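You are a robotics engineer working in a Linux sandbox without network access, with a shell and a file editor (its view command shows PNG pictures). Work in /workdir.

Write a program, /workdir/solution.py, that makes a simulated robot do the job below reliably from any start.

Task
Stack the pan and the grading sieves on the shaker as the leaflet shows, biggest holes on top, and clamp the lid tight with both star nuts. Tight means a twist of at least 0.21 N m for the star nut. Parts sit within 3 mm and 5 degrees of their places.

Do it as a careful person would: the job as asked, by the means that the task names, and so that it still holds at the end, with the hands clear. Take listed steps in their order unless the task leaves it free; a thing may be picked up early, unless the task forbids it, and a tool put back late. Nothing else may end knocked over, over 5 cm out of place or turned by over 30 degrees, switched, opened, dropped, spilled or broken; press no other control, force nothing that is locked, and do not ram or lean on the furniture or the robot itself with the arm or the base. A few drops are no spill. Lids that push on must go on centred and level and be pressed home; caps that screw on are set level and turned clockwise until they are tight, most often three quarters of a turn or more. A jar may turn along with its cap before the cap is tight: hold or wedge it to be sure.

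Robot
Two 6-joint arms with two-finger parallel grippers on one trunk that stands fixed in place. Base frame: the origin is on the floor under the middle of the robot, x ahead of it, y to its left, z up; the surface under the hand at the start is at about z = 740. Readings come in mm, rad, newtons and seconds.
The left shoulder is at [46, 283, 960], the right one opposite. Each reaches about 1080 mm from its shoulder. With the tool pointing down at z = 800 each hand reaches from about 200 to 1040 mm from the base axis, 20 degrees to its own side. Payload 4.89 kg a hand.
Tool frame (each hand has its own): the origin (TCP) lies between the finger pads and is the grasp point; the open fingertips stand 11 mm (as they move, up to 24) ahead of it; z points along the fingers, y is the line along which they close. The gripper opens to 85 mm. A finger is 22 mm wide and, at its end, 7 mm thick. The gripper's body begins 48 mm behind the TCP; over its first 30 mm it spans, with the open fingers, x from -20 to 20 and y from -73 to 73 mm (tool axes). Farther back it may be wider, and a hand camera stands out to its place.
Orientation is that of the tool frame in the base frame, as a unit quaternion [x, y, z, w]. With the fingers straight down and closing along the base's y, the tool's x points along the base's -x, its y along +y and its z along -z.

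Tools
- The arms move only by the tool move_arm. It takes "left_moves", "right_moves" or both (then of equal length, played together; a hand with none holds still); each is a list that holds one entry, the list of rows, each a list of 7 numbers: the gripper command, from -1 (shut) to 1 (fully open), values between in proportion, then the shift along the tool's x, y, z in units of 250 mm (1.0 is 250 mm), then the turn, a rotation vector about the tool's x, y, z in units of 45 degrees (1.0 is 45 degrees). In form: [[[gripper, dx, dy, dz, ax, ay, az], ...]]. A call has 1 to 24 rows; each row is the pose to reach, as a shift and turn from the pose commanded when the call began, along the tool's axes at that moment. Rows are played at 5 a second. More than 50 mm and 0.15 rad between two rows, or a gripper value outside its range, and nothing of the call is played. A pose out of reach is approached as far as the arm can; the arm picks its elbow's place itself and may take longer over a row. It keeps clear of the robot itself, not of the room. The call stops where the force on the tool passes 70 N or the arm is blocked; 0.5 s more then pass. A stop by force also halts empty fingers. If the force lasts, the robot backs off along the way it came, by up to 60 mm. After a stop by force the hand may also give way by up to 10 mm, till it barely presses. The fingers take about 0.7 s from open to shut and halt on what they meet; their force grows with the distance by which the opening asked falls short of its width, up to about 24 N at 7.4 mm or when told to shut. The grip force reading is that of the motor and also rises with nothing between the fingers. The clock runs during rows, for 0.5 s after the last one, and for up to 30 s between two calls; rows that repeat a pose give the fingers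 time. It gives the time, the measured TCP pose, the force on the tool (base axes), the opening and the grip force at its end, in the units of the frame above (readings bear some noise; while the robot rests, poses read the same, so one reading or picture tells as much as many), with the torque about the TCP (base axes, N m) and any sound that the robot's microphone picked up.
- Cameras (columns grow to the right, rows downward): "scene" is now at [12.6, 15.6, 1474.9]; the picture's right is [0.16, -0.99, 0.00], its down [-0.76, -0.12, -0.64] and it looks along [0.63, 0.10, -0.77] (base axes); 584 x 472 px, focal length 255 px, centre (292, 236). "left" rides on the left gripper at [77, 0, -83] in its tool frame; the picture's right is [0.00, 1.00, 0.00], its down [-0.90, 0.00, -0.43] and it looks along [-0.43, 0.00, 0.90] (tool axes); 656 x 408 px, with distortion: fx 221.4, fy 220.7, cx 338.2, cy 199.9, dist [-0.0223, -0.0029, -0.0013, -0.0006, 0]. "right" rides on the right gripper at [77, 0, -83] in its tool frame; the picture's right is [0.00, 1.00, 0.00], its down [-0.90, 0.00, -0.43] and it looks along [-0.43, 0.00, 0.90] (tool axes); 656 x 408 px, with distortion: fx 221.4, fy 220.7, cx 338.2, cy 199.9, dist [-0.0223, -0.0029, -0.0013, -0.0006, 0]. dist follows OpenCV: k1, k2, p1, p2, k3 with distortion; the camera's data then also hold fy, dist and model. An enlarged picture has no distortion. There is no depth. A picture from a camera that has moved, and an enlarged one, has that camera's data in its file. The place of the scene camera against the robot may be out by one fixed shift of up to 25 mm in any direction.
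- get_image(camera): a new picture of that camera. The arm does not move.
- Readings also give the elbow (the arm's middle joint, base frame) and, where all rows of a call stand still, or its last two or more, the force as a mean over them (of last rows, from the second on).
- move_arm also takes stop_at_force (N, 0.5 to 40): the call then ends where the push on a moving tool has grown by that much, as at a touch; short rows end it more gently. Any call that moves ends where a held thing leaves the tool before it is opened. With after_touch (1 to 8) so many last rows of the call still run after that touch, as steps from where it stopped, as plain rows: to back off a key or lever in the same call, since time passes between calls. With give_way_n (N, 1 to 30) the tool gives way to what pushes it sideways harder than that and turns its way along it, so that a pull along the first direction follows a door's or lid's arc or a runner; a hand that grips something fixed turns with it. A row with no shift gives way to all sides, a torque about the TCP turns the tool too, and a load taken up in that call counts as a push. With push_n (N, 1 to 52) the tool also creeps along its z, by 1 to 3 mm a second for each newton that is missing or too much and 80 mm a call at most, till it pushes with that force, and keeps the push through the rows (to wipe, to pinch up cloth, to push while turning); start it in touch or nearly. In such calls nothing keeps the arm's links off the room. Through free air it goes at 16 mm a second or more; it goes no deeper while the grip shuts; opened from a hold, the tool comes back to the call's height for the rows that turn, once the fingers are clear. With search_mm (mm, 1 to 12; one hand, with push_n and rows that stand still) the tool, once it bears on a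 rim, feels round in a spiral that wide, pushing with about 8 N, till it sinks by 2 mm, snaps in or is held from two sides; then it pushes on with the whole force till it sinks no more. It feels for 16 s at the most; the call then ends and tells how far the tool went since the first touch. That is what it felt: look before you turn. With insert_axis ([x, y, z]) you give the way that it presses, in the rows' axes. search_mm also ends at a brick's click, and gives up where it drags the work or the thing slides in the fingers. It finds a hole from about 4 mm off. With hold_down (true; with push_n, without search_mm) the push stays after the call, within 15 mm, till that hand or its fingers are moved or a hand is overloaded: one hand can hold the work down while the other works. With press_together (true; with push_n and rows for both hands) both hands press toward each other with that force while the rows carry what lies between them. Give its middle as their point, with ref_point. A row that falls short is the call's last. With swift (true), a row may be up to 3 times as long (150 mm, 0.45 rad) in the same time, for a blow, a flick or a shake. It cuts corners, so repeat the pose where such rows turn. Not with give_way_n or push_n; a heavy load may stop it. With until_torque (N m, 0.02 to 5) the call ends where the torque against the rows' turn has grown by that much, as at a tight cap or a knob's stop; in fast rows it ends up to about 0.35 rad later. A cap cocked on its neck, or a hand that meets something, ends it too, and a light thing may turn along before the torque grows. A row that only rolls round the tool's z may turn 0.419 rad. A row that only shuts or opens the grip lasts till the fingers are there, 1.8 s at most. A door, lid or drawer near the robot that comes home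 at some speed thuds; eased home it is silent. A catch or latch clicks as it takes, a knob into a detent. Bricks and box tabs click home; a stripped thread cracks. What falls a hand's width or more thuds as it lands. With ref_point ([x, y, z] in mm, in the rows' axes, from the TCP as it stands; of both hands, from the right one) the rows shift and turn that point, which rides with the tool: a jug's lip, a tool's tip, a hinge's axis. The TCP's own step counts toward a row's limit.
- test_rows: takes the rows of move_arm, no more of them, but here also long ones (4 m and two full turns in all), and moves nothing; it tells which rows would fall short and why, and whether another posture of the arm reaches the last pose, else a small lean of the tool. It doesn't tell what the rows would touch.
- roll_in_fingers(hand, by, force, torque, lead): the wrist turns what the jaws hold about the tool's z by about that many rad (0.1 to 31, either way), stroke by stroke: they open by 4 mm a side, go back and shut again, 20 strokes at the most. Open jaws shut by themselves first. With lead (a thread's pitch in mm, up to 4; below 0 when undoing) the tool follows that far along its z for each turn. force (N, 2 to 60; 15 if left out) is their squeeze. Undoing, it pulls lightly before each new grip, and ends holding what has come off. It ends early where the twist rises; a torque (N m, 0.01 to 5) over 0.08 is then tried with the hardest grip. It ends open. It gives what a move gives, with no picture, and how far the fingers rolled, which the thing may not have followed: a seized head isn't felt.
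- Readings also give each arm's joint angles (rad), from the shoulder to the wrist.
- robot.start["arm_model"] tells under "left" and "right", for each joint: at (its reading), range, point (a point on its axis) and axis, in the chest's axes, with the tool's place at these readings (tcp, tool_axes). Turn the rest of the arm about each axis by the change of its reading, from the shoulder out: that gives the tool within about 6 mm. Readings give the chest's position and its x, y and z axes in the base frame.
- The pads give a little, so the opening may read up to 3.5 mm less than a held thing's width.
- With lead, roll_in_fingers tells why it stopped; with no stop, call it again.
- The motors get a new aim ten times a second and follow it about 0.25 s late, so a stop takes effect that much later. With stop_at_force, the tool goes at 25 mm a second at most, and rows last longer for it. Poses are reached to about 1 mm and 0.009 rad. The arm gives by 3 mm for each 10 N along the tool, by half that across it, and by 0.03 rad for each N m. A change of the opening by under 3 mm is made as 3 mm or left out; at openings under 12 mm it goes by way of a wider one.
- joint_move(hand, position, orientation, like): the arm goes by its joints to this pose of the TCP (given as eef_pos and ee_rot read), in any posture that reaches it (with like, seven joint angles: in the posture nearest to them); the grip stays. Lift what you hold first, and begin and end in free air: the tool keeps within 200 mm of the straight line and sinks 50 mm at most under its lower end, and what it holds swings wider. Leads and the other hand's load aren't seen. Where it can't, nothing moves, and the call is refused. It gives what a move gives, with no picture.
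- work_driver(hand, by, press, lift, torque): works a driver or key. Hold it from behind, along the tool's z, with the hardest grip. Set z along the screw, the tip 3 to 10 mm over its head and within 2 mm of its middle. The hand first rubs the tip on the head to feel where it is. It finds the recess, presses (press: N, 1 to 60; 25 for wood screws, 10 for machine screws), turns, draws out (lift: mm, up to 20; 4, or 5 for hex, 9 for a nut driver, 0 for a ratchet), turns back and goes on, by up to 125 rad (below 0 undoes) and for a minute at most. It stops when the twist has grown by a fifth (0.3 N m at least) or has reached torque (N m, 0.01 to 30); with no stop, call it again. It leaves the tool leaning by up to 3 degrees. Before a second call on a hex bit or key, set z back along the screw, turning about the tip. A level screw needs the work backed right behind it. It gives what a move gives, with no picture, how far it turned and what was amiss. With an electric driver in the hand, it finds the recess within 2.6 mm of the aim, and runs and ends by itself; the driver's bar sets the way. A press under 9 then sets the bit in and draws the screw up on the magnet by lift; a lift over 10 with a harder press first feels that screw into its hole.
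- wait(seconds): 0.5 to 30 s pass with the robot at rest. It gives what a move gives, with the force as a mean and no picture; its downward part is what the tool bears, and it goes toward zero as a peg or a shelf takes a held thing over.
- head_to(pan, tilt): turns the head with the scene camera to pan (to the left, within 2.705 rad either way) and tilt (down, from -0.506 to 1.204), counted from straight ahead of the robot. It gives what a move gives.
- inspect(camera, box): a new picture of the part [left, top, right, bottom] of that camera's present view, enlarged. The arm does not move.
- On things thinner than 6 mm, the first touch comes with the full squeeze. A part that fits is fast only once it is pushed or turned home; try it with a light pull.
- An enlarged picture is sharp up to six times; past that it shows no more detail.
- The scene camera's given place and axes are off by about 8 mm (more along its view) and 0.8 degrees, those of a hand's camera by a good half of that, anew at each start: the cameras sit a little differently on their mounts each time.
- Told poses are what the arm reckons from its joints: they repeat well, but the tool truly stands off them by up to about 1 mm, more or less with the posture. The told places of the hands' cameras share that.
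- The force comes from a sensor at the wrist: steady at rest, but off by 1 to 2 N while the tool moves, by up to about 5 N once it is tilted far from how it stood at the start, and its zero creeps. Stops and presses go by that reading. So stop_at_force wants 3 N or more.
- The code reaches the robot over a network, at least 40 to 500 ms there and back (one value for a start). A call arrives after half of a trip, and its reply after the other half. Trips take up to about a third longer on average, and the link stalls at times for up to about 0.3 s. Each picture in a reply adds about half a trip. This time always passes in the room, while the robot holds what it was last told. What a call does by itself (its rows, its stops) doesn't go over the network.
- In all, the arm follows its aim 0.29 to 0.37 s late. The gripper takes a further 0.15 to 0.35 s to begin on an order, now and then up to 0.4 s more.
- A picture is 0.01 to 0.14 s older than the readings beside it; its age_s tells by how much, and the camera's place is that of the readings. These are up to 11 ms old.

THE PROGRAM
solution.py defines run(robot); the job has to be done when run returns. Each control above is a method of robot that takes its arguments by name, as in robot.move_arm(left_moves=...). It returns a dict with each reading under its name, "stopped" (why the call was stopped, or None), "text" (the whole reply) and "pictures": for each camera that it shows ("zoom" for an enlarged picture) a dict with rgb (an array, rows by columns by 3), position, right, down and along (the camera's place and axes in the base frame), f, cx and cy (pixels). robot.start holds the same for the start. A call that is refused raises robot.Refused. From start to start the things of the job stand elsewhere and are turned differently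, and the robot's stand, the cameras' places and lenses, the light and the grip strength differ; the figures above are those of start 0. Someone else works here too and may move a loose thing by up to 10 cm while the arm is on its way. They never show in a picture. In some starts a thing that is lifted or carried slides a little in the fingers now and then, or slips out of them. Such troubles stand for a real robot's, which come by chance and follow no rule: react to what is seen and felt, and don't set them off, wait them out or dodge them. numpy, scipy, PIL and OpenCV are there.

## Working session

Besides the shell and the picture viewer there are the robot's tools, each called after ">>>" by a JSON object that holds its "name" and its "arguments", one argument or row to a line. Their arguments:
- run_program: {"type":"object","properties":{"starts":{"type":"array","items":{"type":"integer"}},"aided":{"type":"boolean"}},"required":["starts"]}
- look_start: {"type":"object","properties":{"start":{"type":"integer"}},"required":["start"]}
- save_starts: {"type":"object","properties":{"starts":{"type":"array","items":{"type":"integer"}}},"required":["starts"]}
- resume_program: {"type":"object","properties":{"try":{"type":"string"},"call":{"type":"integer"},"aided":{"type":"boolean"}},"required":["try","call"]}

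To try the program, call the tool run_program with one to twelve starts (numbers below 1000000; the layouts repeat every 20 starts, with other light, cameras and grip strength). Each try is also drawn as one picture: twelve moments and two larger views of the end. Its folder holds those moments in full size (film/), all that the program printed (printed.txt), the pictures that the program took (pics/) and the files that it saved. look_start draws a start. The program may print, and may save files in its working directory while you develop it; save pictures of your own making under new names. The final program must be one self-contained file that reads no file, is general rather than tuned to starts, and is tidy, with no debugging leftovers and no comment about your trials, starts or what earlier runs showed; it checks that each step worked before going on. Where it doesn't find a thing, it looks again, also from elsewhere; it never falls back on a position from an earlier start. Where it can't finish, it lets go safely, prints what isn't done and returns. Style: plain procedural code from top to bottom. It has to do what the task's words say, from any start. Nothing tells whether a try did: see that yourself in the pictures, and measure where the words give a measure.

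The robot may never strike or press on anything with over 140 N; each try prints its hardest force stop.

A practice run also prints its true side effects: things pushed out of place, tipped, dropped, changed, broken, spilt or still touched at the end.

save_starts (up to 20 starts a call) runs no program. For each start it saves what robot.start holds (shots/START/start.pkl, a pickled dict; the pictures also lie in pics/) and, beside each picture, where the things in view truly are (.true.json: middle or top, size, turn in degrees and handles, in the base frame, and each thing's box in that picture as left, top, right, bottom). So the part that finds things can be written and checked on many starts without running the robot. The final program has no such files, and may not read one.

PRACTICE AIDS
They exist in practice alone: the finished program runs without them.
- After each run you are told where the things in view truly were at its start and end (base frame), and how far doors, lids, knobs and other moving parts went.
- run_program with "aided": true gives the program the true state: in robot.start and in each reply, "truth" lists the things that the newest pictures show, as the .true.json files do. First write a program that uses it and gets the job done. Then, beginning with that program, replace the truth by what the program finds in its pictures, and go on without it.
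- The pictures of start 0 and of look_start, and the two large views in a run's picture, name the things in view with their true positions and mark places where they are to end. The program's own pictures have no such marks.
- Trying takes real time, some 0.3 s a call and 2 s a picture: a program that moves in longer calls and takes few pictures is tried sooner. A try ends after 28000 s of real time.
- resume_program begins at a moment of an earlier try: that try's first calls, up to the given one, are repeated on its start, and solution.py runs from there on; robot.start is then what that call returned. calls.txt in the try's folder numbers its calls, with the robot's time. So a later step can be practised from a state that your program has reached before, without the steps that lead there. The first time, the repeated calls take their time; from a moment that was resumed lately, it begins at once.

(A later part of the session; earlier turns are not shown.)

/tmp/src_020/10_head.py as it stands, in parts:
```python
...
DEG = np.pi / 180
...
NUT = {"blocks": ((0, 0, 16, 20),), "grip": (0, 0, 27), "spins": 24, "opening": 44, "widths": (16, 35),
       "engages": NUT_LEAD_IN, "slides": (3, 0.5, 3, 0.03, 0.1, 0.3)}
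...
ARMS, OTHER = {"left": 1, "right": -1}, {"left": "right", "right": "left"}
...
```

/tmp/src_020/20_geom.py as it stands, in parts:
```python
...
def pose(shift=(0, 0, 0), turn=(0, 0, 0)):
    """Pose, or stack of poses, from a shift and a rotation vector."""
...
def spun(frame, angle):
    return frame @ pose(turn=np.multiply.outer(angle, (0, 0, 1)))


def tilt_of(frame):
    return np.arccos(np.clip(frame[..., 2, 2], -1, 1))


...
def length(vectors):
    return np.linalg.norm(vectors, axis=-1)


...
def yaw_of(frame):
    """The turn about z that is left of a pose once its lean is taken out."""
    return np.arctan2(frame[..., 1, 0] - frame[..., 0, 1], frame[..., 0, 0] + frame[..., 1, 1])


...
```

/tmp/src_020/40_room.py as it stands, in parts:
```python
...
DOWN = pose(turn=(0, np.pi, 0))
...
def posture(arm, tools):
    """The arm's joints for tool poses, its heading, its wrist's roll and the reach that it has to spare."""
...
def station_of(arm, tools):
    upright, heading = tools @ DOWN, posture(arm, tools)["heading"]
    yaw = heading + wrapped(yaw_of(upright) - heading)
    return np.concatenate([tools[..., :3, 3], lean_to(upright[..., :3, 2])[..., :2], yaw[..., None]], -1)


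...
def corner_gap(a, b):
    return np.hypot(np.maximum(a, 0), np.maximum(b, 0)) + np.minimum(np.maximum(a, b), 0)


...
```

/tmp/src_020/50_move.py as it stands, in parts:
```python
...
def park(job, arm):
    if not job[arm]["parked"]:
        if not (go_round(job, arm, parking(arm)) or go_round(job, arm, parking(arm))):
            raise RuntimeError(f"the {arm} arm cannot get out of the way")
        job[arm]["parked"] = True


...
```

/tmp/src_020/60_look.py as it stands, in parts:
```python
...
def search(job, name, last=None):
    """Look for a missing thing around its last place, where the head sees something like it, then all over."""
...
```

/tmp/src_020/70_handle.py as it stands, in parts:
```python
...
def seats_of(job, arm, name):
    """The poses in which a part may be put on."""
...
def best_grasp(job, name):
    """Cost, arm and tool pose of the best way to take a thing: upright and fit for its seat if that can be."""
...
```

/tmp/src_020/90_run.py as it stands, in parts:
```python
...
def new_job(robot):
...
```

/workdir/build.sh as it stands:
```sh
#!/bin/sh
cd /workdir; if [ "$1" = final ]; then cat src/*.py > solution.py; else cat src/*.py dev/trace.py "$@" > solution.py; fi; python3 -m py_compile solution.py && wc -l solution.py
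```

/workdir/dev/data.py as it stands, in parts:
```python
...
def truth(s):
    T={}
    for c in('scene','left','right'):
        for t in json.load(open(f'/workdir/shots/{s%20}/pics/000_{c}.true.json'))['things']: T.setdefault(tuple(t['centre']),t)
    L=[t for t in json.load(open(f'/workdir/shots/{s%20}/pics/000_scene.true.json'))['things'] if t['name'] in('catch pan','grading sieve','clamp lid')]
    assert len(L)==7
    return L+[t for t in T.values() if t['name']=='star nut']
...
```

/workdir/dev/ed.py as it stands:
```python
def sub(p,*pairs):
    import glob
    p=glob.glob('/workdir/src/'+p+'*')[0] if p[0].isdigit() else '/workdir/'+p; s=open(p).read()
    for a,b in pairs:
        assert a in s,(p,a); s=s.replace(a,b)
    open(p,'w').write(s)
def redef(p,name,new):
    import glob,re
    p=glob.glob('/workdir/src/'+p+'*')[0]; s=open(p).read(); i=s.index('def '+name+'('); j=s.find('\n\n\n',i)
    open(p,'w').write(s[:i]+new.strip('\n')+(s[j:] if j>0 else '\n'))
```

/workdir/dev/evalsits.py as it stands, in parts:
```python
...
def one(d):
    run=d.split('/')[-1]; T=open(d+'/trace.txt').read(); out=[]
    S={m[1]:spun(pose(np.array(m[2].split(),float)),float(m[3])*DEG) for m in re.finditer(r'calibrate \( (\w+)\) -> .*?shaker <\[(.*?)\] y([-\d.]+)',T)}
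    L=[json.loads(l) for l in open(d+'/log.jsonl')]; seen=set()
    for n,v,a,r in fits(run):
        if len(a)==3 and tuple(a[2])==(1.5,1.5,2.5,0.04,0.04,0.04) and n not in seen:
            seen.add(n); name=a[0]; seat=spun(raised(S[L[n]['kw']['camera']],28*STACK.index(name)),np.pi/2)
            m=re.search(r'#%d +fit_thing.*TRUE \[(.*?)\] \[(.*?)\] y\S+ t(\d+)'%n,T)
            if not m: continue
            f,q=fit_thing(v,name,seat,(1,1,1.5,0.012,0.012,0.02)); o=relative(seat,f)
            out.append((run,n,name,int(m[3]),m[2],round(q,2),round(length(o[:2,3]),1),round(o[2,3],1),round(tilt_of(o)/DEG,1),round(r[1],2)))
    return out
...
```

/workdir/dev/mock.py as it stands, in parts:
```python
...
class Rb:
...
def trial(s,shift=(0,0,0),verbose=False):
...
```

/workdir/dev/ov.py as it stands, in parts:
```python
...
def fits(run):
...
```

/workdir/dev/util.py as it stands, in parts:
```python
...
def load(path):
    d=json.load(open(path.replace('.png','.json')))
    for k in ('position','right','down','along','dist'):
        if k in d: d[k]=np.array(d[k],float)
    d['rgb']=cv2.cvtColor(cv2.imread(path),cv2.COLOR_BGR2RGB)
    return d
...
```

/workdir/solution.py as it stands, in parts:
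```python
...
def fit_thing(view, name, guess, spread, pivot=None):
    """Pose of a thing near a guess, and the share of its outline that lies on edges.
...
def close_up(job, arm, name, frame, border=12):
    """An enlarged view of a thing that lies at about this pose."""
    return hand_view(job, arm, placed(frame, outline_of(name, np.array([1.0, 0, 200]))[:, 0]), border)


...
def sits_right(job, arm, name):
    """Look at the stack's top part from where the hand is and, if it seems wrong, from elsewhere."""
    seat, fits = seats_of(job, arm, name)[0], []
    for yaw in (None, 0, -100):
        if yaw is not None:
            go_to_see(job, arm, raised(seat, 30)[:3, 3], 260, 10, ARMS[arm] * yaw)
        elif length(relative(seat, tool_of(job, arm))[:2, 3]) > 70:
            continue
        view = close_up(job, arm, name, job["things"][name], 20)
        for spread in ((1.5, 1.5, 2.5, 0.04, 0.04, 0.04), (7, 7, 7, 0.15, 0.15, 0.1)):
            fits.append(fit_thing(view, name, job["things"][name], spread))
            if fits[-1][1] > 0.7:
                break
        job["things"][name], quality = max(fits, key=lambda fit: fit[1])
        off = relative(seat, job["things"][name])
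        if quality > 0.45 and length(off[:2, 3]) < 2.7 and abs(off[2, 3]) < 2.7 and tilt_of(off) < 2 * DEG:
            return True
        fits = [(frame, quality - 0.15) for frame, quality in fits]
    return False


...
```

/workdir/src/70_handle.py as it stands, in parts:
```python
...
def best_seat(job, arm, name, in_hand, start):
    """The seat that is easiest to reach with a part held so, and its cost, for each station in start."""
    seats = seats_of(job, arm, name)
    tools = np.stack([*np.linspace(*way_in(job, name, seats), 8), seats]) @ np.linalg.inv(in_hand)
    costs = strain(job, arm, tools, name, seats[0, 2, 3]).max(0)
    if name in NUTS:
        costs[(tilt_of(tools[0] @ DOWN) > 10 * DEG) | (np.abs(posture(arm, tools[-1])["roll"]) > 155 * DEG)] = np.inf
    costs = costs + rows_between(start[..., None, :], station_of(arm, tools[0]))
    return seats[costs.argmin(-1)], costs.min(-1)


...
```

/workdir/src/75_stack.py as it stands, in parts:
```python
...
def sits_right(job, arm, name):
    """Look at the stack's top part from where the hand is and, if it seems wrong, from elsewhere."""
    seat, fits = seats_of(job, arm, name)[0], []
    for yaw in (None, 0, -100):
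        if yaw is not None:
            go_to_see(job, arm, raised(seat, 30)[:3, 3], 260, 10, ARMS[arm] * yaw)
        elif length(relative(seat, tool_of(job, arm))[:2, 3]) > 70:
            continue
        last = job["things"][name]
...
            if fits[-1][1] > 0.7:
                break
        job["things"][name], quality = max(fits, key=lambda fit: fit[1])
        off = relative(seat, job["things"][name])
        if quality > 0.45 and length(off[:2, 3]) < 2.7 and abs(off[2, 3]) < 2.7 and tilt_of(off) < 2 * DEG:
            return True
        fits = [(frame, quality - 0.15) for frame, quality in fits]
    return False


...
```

```bash
cd /workdir/dev && python3 - <<'E'
from ed import *
sub('75',('''        view = close_up(job, arm, name, job["things"][name], 20)
        for spread in ((1.5, 1.5, 2.5, 0.04, 0.04, 0.04), (7, 7, 7, 0.15, 0.15, 0.1)):
            fits.append(fit_thing(view, name, job["things"][name], spread))
''','''        last = job["things"][name]
        view = close_up(job, arm, name, last, 20)
        for guess, spread in ((seat, (1, 1, 1.5, 0.012, 0.012, 0.02)), (last, (1.5, 1.5, 2.5, 0.04, 0.04, 0.04)),
                              (last, (7, 7, 7, 0.15, 0.15, 0.1))):
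            fits.append(fit_thing(view, name, guess, spread))
'''))
E
sed -i 's/raised(seat,1),(0.8,0.8,1,0.01,0.01,0.02)/seat,(1,1,1.5,0.012,0.012,0.02)/' evalsits.py; python3 evalsits.py 016 017 018 020; cd ..; ./build.sh final; awk 'length>120{print FILENAME": "FNR": "length}' src/*.py; python3 -m pyflakes solution.py 2>&1 | head; python3 - <<'E'
import ast,re
s=open('/workdir/solution.py').read(); t=ast.parse(s)
names=[n.name for n in t.body if isinstance(n,ast.FunctionDef)]+[x.id for n in t.body if isinstance(n,ast.Assign) for tg in n.targets for x in ast.walk(tg) if isinstance(x,ast.Name)]
print('unused:',[n for n in names if len(re.findall(r'\b'+n+r'\b',s))<2])
for f in t.body:
    if isinstance(f,ast.FunctionDef):
        st={x.id for x in ast.walk(f) if isinstance(x,ast.Name) and isinstance(x.ctx,ast.Store)}|{a.arg for a in f.args.args}
        ld={x.id for x in ast.walk(f) if isinstance(x,ast.Name) and isinstance(x.ctx,ast.Load)}
        if st-ld-{'_'}: print(f.name,st-ld-{'_'})
E
```

```text
395
016_start17 136 black sieve 0 924.0, 958.0 0.6 0.4 -0.0 0.6 0.59
017_start8 120 pan 4 784.0, 825.0 0.8 2.6 4.0 3.6 0.8
017_start8 122 pan 4 784.0, 825.0 0.59 0.7 6.5 1.8 0.63
018_start15 103 pan 4 783.0, 826.0 0.72 2.5 4.3 3.6 0.74
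018_start15 105 pan 4 783.0, 826.0 0.53 0.4 2.2 1.0 0.63
018_start16 200 black sieve 0 924.0, 958.0 0.59 1.5 1.3 0.6 0.6
018_start22 86 green sieve 9 835.0, 890.0 0.46 0.9 5.6 1.8 0.8
018_start22 88 green sieve 9 835.0, 890.0 0.46 2.8 5.8 3.0 0.9
018_start4 126 blue sieve 0 812.0, 846.0 0.82 0.8 2.4 0.1 0.81
018_start4 142 blue sieve 0 812.0, 846.0 0.8 0.5 2.5 0.1 0.8
018_start4 159 green sieve 6 836.0, 885.0 0.55 1.9 0.5 4.3 0.78
018_start4 161 green sieve 6 836.0, 885.0 0.57 4.0 4.5 3.0 0.86
018_start4 163 green sieve 6 836.0, 885.0 0.46 0.6 0.8 0.1 0.67
018_start7 257 black sieve 0 924.0, 958.0 0.49 1.4 3.5 0.6 0.49
020_start46 185 blue sieve 0 818.0, 853.0 0.18 0.7 1.1 1.4 0.18
020_start46 187 blue sieve 0 818.0, 853.0 0.15 0.9 -0.4 0.4 0.73
020_start46 202 pan 0 790.0, 825.0 0.2 2.7 -1.2 0.5 0.2
020_start46 204 pan 0 790.0, 825.0 0.18 2.2 0.2 0.8 0.7
020_start46 356 black sieve 0 924.0, 958.0 0.55 0.4 1.0 0.3 0.55
1505 solution.py
python3.13: No module named pyflakes
unused: []
```

```bash
cd /workdir && cat dev/mockall.sh dev/mock.py | cut -c1-220; cat runs/01[6-8]*/log.jsonl runs/020*/log.jsonl | grep -o '"sound[^"]*": *\("[^"]*"\|\[[^]]*\]\)' | sed 's/[0-9.]\+/N/g' | sort | uniq -c | sort -rn | head -8; grep -l -i crack runs/*/log.jsonl | head
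```

```text
cd /workdir/dev; export OMP_NUM_THREADS=1 OPENBLAS_NUM_THREADS=1
(python3 mock.py 0 1 2 3 4 5 6 7 8 9 > /tmp/m1 2>&1 &  python3 mock.py 10 12 13 14 15 16 17 18 19 > /tmp/m2 2>&1; wait); cat /tmp/m1 /tmp/m2 | cut -c1-250
"""Planning only: the arm teleports, the truth stands in for the pictures."""
from data import *
import data; G=data.__dict__
SH={}
class Rb:
    Refused=KeyError
    def __init__(s,st): s.start=st; s.now=dict(st); s.t=0; s.bad=[]
    def move_arm(s,**kw):
        arm='left' if 'left_moves' in kw else 'right'; rows=np.array(kw[arm+'_moves'][0]); assert len(rows)<=24
        d=np.diff(np.vstack([np.zeros(7),rows]),axis=0); assert length(d[:,1:4]).max()*250<=50
        R=Rot.from_rotvec(np.vstack([np.zeros(3),rows[:,4:]])*45*DEG); m=(R[:-1].inv()*R[1:]).magnitude().max()
        assert m<=(.419 if not rows[:,4:6].any() else .15),m
        T=tool_of({'now':s.now},arm)@pose(rows[:,1:4]*250,rows[:,4:]*45*DEG)
        if posture(arm,T)['spare'].min()<-2: s.bad.append(('reach',arm,T[-1,:3,3],posture(arm,T)['spare'].min()))
        w=(rows[-1,0]+1)*42.5
        if w<1: w=3.5 if PARTS[s.cur] is SIEVE else 30
        s.t+=len(rows)*.2+.8
        s.now=dict(s.now,**{arm+'_eef_pos':T[-1,:3,3],arm+'_ee_rot':Rot.from_matrix(T[-1,:3,:3]).as_quat(),arm+'_width':w,'stopped':'x' if kw.get('stop_at_force')==8 and rows[-1,3]<0 else None})
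        return s.now
def trial(s,shift=(0,0,0),verbose=False):
    st=pickle.load(open(f'/workdir/shots/{s}/start.pkl','rb')); rb=Rb(st); T=truth(s); ev=[]
    sh=np.mean([spot(rawview(st['pictures'][c]),'shaker',(720,40,740),200)[0][1] for c in('scene',)],0)
    k=[x[0] for c in('left','right') for x in [spot(rawview(st['pictures'][c]),'shaker',sh,60)] if x]
    sh=np.round(((max(k,key=lambda x:x[0])[1] if k else sh)-[20,40,40])/50)*50+[20,40,40]+shift
    def survey(job):
        job['shaker']=pose(sh+(0,0,44)); job['back']=sh[0]+185
        for a in ARMS: job[a]['shaker']=job['shaker']; park(job,a)
        for a in ARMS: ev.append(sum(go_to_see(job,a,job['shaker'][:3,3],d,l,ARMS[a]*y) for d,l,y,_ in G['RING_VIEWS']))
        job['things']={n:pose(np.add((*t['centre'][:2],740),shift),(0,0,t['yaw']*DEG)) for n,t in zip(STACK+NUTS,T)}
        job['first places']=np.array([f[:3,3] for f in job['things'].values()]); ev.append(int(rb.t))
    def tk(job,arm,name,grasp):
        rb.cur=name; ev.append('%s:%s%s'%(name[:3],arm[0].upper(),'/%d'%round(tilt_of(grasp@DOWN)/DEG) if tilt_of(grasp@DOWN)>.05 else '')); return take(job,arm,name,grasp)
    def sa(job,arm):
        n=job[arm]['held']['name']; set_aside(job,arm); ev.append('aside%s'%(job['things'][n][:2,3]-sh[:2]).round())
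    def rt(job,arm,goal,width):
        r=route(job,arm,goal,width)
        if r is None: ev.append('NOROUTE%s'%goal[:3,3].round())
        if verbose: print(arm,job[arm]['held'] and job[arm]['held']['name'],None if r is None else (r*[1,1,1,57,57,57]).round().astype(int).tolist())
        return r
    def se(job,name,last=None): raise RuntimeError('search '+name)
    G.update(survey=survey,locate=lambda *a:True,check_hold=lambda *a:True,sits_right=lambda *a:True,aim_at_post=lambda j,a,s:s,tighten=lambda *a:.33,start_thread=lambda *a:0,close_up=lambda *a:0,fit_thing=lambda v,n,g,*
    t=time.time(); run(rb); print(s,sh[:2],'%ds cpu %ds'%(rb.t,time.time()-t),*ev,rb.bad[:3])
if __name__=='__main__':
    for s in (map(int,sys.argv[1:]) if sys.argv[1:] else range(20)): trial(s,verbose=len(sys.argv)==2)
```

```bash
cd /workdir/dev && nproc && cat > mock3.py <<'E'
"""Planning on made-up layouts."""
import mock, re
from mock import *
SHK={int(l.split()[0]):np.array(re.search(r'\[(.*?)\]',l)[1].split(),float) for f in('/tmp/m1','/tmp/m2') for l in open(f) if l[0].isdigit()}
REL=np.array([[np.subtract(t['centre'][:2],sh) for t in truth(s)[:9]] for s,sh in SHK.items()])
real=mock.truth
def layout(seed):
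    rng=np.random.default_rng(seed); s=int(rng.choice(list(SHK))); sh=SHK[s]; out=[]; rad=[52]*6+[87,16,16]
    for k in range(9):
        while True:
            p=REL[rng.integers(len(REL)),k]+rng.normal(size=2)*45
            if corner_gap(abs(p[0])-67,abs(p[1])-(92 if k>6 else 110))>rad[k]+8 and p[0]+rad[k]<260 and (p+sh)[0]<1030 and all(length(p-q)>rad[k]+r+12 for q,r in zip(out,rad)): break
        out.append(p)
    return s,[{'centre':(*(p+sh),0),'yaw':rng.uniform(-180,180)} for p in out],out
import io,contextlib
for seed in range(int(sys.argv[1]),int(sys.argv[2])):
    s,T,out=layout(seed); mock.truth=lambda s:T; b=io.StringIO()
    with contextlib.redirect_stdout(b): trial(s)
    o=b.getvalue(); bad='Stopped' in o or 'clear' in o or "('reach" in o
    print(seed,'BAD' if bad else 'ok',o.split('\n')[0] if bad else '',o.strip().split('\n')[-1],np.round(out).astype(int).tolist() if bad else '',flush=True)
E
export OMP_NUM_THREADS=1 OPENBLAS_NUM_THREADS=1; (timeout 550 python3 mock3.py 0 120 > /tmp/r1 2>&1 & timeout 550 python3 mock3.py 120 240 > /tmp/r2 2>&1; wait); cat /tmp/r1 /tmp/r2 | wc -l; cat /tmp/r1 /tmp/r2 | grep -v " ok " | cut -c1-420 | head -20
```

```text
2
240
11 BAD 2 [770.  40.] 458s cpu 1s 6 6 50 pan:R blu:L gre:L yel:L red:R bla:R lid:L fir:R sec:R/8 [('reach', 'right', array([ 770.,  110., 1004.]), np.float64(-11.848174481573551)), ('reach', 'right', array([ 770.,  110., 1004.]), np.float64(-11.848174481573551)), ('reach', 'right', array([ 770.,  110., 1004.]), np.float64(-11.848174481573551))] 2 [770.  40.] 458s cpu 1s 6 6 50 pan:R blu:L gre:L yel:L red:R bla:R lid:L
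30 BAD 2 [770.  40.] 460s cpu 1s 6 6 50 pan:R blu:L gre:L yel:L red:R bla:R lid:L fir:R sec:R/8 [('reach', 'right', array([ 770.,  110., 1004.]), np.float64(-11.848174481573778)), ('reach', 'right', array([ 770.,  110., 1004.]), np.float64(-11.848174481573892)), ('reach', 'right', array([ 770.,  110., 1004.]), np.float64(-11.848174481573892))] 2 [770.  40.] 460s cpu 1s 6 6 50 pan:R blu:L gre:L yel:L red:R bla:R lid:L
45 BAD 18 [720.  90.] 457s cpu 1s 6 6 50 pan:R blu:L gre:L yel:L red:R bla:R lid:L fir:R sec:R/8 [('reach', 'right', array([ 720.,  160., 1004.]), np.float64(-4.858881831102849)), ('reach', 'right', array([ 720.,  160., 1004.]), np.float64(-4.858881831102849)), ('reach', 'right', array([ 720.,  160., 1004.]), np.float64(-4.858881831102849))] 18 [720.  90.] 457s cpu 1s 6 6 50 pan:R blu:L gre:L yel:L red:R bla:R lid:L 
66 BAD 18 [720.  90.] 492s cpu 3s 6 6 50 fir:L/8 aside[-147. -185.] pan:L blu:L gre:L yel:L red:R bla:R lid:L fir:L sec:R/8 [('reach', 'right', array([ 720.,  160., 1004.]), np.float64(-4.858881831102963)), ('reach', 'right', array([ 720.,  160., 1004.]), np.float64(-4.858881831102963)), ('reach', 'right', array([ 720.,  160., 1004.]), np.float64(-4.858881831102963))] 18 [720.  90.] 492s cpu 3s 6 6 50 fir:L/8 aside[-
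79 BAD 2 [770.  40.] 231s cpu 1s 6 6 50 pan:R blu:R gre:R yel:L red:R bla:R lid:L ('Stopped:', RuntimeError('search first nut')) [] 2 [770.  40.] 231s cpu 1s 6 6 50 pan:R blu:R gre:R yel:L red:R bla:R lid:L ('Stopped:', RuntimeError('search first nut')) [] [[-69, -349], [-140, -3], [-189, -128], [-150, 348], [195, -276], [-165, 189], [41, 266], [104, -55], [-23, -193]]
80 BAD 18 [720.  90.] 455s cpu 1s 6 6 50 pan:R blu:L gre:L yel:L red:R bla:R lid:L fir:R sec:R/8 [('reach', 'right', array([ 720.,  160., 1004.]), np.float64(-4.858881831102849)), ('reach', 'right', array([ 720.,  160., 1004.]), np.float64(-4.858881831102849)), ('reach', 'right', array([ 720.,  160., 1004.]), np.float64(-4.858881831102849))] 18 [720.  90.] 455s cpu 1s 6 6 50 pan:R blu:L gre:L yel:L red:R bla:R lid:L 
155 BAD 2 [770.  40.] 459s cpu 1s 6 6 50 pan:R blu:L gre:L yel:L red:R bla:R lid:L fir:R sec:R/8 [('reach', 'right', array([ 770.,  110., 1004.]), np.float64(-11.848174481573551)), ('reach', 'right', array([ 770.,  110., 1004.]), np.float64(-11.848174481573551)), ('reach', 'right', array([ 770.,  110., 1004.]), np.float64(-11.848174481573551))] 2 [770.  40.] 459s cpu 1s 6 6 50 pan:R blu:L gre:L yel:L red:R bla:R lid:
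166 BAD 18 [720.  90.] 458s cpu 1s 6 6 50 pan:R blu:L gre:L yel:L red:R bla:R lid:L fir:R sec:R/8 [('reach', 'right', array([ 720.,  160., 1004.]), np.float64(-4.858881831102849)), ('reach', 'right', array([ 720.,  160., 1004.]), np.float64(-4.858881831102849)), ('reach', 'right', array([ 720.,  160., 1004.]), np.float64(-4.858881831102622))] 18 [720.  90.] 458s cpu 1s 6 6 50 pan:R blu:L gre:L yel:L red:R bla:R lid:L
191 BAD 2 [770.  40.] 459s cpu 2s 6 6 50 pan:R blu:L gre:L yel:L red:R bla:R lid:L fir:R/8 sec:R/8 [('reach', 'right', array([ 770.,  110., 1004.]), np.float64(-11.848174481573551)), ('reach', 'right', array([ 770.,  110., 1004.]), np.float64(-11.848174481573778)), ('reach', 'right', array([ 770.,  110., 1004.]), np.float64(-11.848174481573778))] 2 [770.  40.] 459s cpu 2s 6 6 50 pan:R blu:L gre:L yel:L red:R bla:R li
```

```bash
cd /workdir/dev && python3 - <<'E'
from ed import *
sub('70',('''        costs[(tilt_of(tools[0] @ DOWN) > 10 * DEG) | (np.abs(posture(arm, tools[-1])["roll"]) > 155 * DEG)] = np.inf
''','''        turning = posture(arm, spun(pose(seats[:, :3, 3] + NUT["grip"]), yaw_of(tools[-1] @ DOWN)) @ DOWN)
        awkward = (turning["spare"] < 2) | (np.abs(turning["roll"]) > 155 * DEG)
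        costs[awkward | (tilt_of(tools[0] @ DOWN) > 10 * DEG)] = np.inf
'''))
E
cd .. && ./build.sh final && cd dev && cat > /tmp/dbg.py <<'E'
import sys; sys.argv=['x','79','79']; sys.path.insert(0,'.')
exec(open('mock3.py').read())
bg=G['best_grasp']
def b(job,name):
    r=bg(job,name)
    if 'nut' in name: print(name,round(r[0],1),r[1],list(job['things']),None if r[2] is None else station_of(r[1],r[2]).round(2))
    return r
G['best_grasp']=b
s,T,out=layout(79); mock.truth=lambda s:T; trial(s)
E
python3 /tmp/dbg.py | cut -c1-250
```

```text
1507 solution.py
first nut inf None ['first nut', 'lid'] None
first nut inf None ['pan', 'blue sieve', 'green sieve', 'yellow sieve', 'red sieve', 'black sieve', 'lid', 'first nut', 'second nut'] None
second nut 16.3 right ['second nut', 'lid'] [ 746.83 -152.8   767.     -0.     -0.     -1.  ]
second nut 14.2 right ['pan', 'blue sieve', 'green sieve', 'yellow sieve', 'red sieve', 'black sieve', 'lid', 'first nut', 'second nut'] [ 746.83 -152.8   767.     -0.      0.     -2.31]
first nut inf None ['first nut', 'second nut', 'pan', 'blue sieve', 'green sieve', 'yellow sieve', 'red sieve', 'black sieve', 'lid'] None
2 [770.  40.] 231s cpu 1s 6 6 50 pan:R blu:R gre:R yel:L red:R bla:R lid:L ('Stopped:', RuntimeError('search first nut')) []
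```

```bash
cd /workdir && cat > dev/moved.py <<'E'
import json,glob,sys,re,numpy as np
n=0
for d in sorted(sum([glob.glob(f'/workdir/runs/{a}*') for a in sys.argv[1:]],[])):
    try: T=open(d+'/trace.txt').read()
    except Exception: continue
    n+=1; m=re.search(r"survey \(\) -> None (\{.*\})",T)
    if not m: continue
    S={k:np.array(v[1:-1].split(),float) for k,v in eval(m[1]).items()}; sh=np.array(re.findall(r'shaker <\[ *([-\d.]+) +([-\d.]+)',T)[0],float); seen=set()
    for m in re.finditer(r'#(\d+) +take \( \w+ ([a-z ]+) <',T):
        if m[2] in seen or m[2] not in S: continue
        seen.add(m[2]); f=re.findall(r'fit_\w+ \(%s\) -> \(<\[(.*?)\]'%m[2],T[:m.start()])
        if f:
            p=np.array(f[-1].split(),float)[:2]
            if np.linalg.norm(p-S[m[2]])>18: print(d[-11:],m[2],(S[m[2]]-sh).round(),(p-sh).round())
print(n)
E
python3 dev/moved.py 012 013 014 015 016 020
```

```text
013_start13 red sieve [ 140. -252.] [ 190. -306.]
/013_start6 yellow sieve [-32. 399.] [ -7. 472.]
/015_start7 pan [-118. -378.] [ -83. -418.]
/016_start9 lid [ 60. 293.] [ 97. 242.]
020_start40 pan [-141. -373.] [-232. -340.]
020_start42 lid [ 50. 410.] [ 70. 417.]
020_start51 lid [ 52. 376.] [124. 411.]
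58
```

```bash
cd /workdir/dev && cat > nutmap.py <<'E'
from mock import *
st=pickle.load(open('/workdir/shots/0/start.pkl','rb'))
cols=[]
for sh in eval(sys.argv[1]):
    rb=Rb(st); job=new_job(rb); job['shaker']=pose((*sh,784))
    for a in ARMS: job[a]['shaker']=job['shaker']; park(job,a)
    rows=[str(sh).ljust(21)]
    for x in range(240,-1,-20):
        r=''
        for y in range(200,-201,-20):
            if corner_gap(abs(x)-67,abs(y)-100)<18: r+='#'; continue
            job['fetching at']=sh[0]+x; n={'first nut':pose((sh[0]+x,sh[1]+y,740))}
            job['things']=dict(n,lid=seats_of(job,'left','lid')[0])
            if best_grasp(job,'first nut')[1]: r+='.'; continue
            job['things']=n; r+='s' if best_grasp(job,'first nut')[1] else 'X'
        rows.append(r)
    cols.append(rows)
for l in zip(*cols): print('   '.join(l))
E
export OMP_NUM_THREADS=1; python3 nutmap.py "[(670,40),(720,90),(770,40),(770,140),(820,40)]"
```

```text
(670, 40)               (720, 90)               (770, 40)               (770, 140)              (820, 40)            
.....................   .....................   .....................   .............s.......   .........sXXXXX......
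.....................   .....................   .....................   .....................   ...........X.........
.....................   .....................   .....................   .....................   .....................
.....................   .....................   .....................   .....................   .....................
.....................   .....................   .....................   .....................   .....................
.....................   .....................   .....................   .....................   .....................
.....................   .....................   .....................   .....................   .....................
.....................   .....................   ........XsssXX.......   ............sss......   ......XXXsssXXX......
.....###########.....   .....###########.....   .....###########.....   .....###########.....   .....###########.....
.....###########.....   .....###########.....   .....###########.....   .....###########.....   .....###########.....
.....###########.....   .....###########.....   .....###########.....   .....###########.....   .....###########.....
.....###########.....   .....###########.....   .....###########.....   .....###########.....   .....###########.....
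.....###########.....   .....###########.....   .....###########.....   .....###########.....   .....###########.....
```

```bash
cd /workdir/dev && export OMP_NUM_THREADS=1 OPENBLAS_NUM_THREADS=1; sh mockall.sh | cut -c1-130 | grep -c "\[\]$"; (timeout 500 python3 mock3.py 0 130 > /tmp/r1 2>&1 & timeout 500 python3 mock3.py 150 280 > /tmp/r2 2>&1; wait); cat /tmp/r1 /tmp/r2 | wc -l; cat /tmp/r1 /tmp/r2 | grep -v " ok " | cut -c1-200 | head; grep -h "^\(11\|45\|191\) " /tmp/r1 /tmp/r2 | cut -c1-200; grep -c NOROUTE /tmp/r1 /tmp/r2
```

```text
19
260
45 BAD 18 [720.  90.] 326s cpu 2s 6 6 50 pan:R blu:L gre:L yel:L red:R bla:R lid:L fir:R NOROUTE[842.  25. 838.] ('Stopped:', RuntimeError('search second nut')) [] 18 [720.  90.] 326s cpu 2s 6 6 50 pa
66 BAD 18 [720.  90.] 344s cpu 3s 6 6 50 fir:L/8 aside[-147. -185.] pan:L blu:L gre:L yel:L red:R bla:R lid:L fir:L NOROUTE[829.  29. 839.] ('Stopped:', RuntimeError('search second nut')) [] 18 [720. 
79 BAD 2 [770.  40.] 231s cpu 1s 6 6 50 pan:R blu:R gre:R yel:L red:R bla:R lid:L ('Stopped:', RuntimeError('search first nut')) [] 2 [770.  40.] 231s cpu 1s 6 6 50 pan:R blu:R gre:R yel:L red:R bla:R
267 BAD 10 [770.  90.] 324s cpu 1s 6 6 50 pan:R blu:L gre:L yel:L red:R bla:R lid:L fir:L ('Stopped:', RuntimeError('search second nut')) [] 10 [770.  90.] 324s cpu 1s 6 6 50 pan:R blu:L gre:L yel:L r
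11 ok  2 [770.  40.] 490s cpu 1s 6 6 50 pan:R blu:L gre:L yel:L red:R bla:R lid:L fir:R sec:R aside[-161. -164.] sec:L [] 
45 BAD 18 [720.  90.] 326s cpu 2s 6 6 50 pan:R blu:L gre:L yel:L red:R bla:R lid:L fir:R NOROUTE[842.  25. 838.] ('Stopped:', RuntimeError('search second nut')) [] 18 [720.  90.] 326s cpu 2s 6 6 50 pa
191 ok  2 [770.  40.] 490s cpu 2s 6 6 50 pan:R blu:L gre:L yel:L red:R bla:R lid:L fir:R/8 sec:R aside[-152.  -20.] sec:L [] 
/tmp/r1:2
/tmp/r2:0
```

```bash
cd /workdir/dev && export OMP_NUM_THREADS=1 OPENBLAS_NUM_THREADS=1; for k in 267 45 66; do sed "s/layout(79)/layout($k)/" /tmp/dbg.py > /tmp/dbg2.py; python3 /tmp/dbg2.py | sed "s/\['.*'\]//" | grep "^second" | cut -c1-250; done
```

```text
second nut inf None  None
second nut inf None  None
second nut inf None  None
second nut 96.1 right  [841.13  23.61 768.1    0.13   0.06  -1.12]
second nut 92.4 right  [838.91  23.77 768.1    0.12  -0.08  -2.17]
second nut 150.0 left  [842.38  25.45 768.1    0.01   0.14  -0.07]
second nut 137.5 right  [826.45  26.78 768.1    0.07   0.12   2.62]
second nut 95.4 left  [826.45  29.01 768.1   -0.07   0.12  -2.62]
second nut 466.8 left  [828.52  28.97 768.78  -0.07   0.25   0.26]
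```

```bash
cd /workdir/dev && export OMP_NUM_THREADS=1 OPENBLAS_NUM_THREADS=1; sed -i "s/def se(job,name,last=None): raise RuntimeError('search '+name)/def se(job,name,last=None): ev.append('SEARCH'); look_over(job,name,table_under(job,last))/" mock.py; python3 mock3.py 45 46 | cut -c1-400;  python3 mock3.py 66 67 | cut -c1-400
```

```text
45 ok  18 [720.  90.] 516s cpu 6s 6 6 50 pan:R blu:L gre:L yel:L red:R bla:R lid:L fir:R NOROUTE[842.  25. 838.] SEARCH NOROUTE[842.  25. 838.] SEARCH NOROUTE[842.  26. 838.] SEARCH sec:R/8 aside[-166.  -71.] sec:L [] 
66 ok  18 [720.  90.] 505s cpu 5s 6 6 50 fir:L/8 aside[-147. -185.] pan:L blu:L gre:L yel:L red:R bla:R lid:L fir:L NOROUTE[829.  29. 839.] SEARCH sec:L/23 aside[-168.  -45.] sec:L [] 
```

```bash
cd /workdir && python3 - <<'E'
import json,glob,re,collections,numpy as np
C=collections.Counter(); F=[];TW=[]
for d in sorted(glob.glob('runs/016*')+glob.glob('runs/018*')+glob.glob('runs/020*')):
    f=t=0
    for l in open(d+'/log.jsonl'):
        r=json.loads(l)['r']
        for x in r.get('text','').split('\n'):
            if re.search('sound|hear|micro|crack|thud|click',x): C[d[5:8]+' '+re.sub(r'[\d.]+','N',x)[:90]]+=1
        for a in('left','right'):
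            if a+'_ft_force' in r: f=max(f,np.linalg.norm(r[a+'_ft_force'])); t=max(t,abs(r[a+'_ft_torque'][2]))
    F.append(round(f)); TW.append(t)
for k,v in C.most_common(12): print(v,k)
print(F); print(TW)
E
./build.sh final && rm -rf /tmp/src_021 && cp -r src /tmp/src_021 && grep -n -i "start\b\|trial\|debug\|truth" solution.py
```

```text
23 018 heard: thud
2 016 heard: thud
2 018 heard: thud, thud
2 018 heard: thud, thud, thud
1 018 heard: thud, thud, thud, thud
[8, 8, 8, 7, 8, 10, 6, 7, 8, 8, 8, 13, 5, 3, 5, 11, 4, 3, 5, 6, 6, 7, 5, 3, 8, 8, 6, 9, 7, 8, 10, 7, 6, 11, 6, 8]
[0.36, 0.46, 0.28, 0.42, 0.54, 0.37, 0.2, 0.38, 0.33, 0.46, 0.38, 0.43, 0.37, 0.1, 0.21, 0.5, 0.25, 0.23, 0.11, 0.27, 0.37, 0.76, 0.12, 0.2, 0.34, 0.47, 0.47, 0.59, 0.39, 0.51, 0.41, 0.45, 0.36, 0.44, 0.38, 0.45]
1507 solution.py
990:def best_seat(job, arm, name, in_hand, start):
991:    """The seat that is easiest to reach with a part held so, and its cost, for each station in start."""
999:    costs = costs + rows_between(start[..., None, :], station_of(arm, tools[0]))
1466:    scene = robot.start["pictures"]["scene"]
1467:    job = {"robot": robot, "now": robot.start, "scene": make_view(scene, told_camera(scene)),
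1471:        picture = robot.start["pictures"][arm]
```

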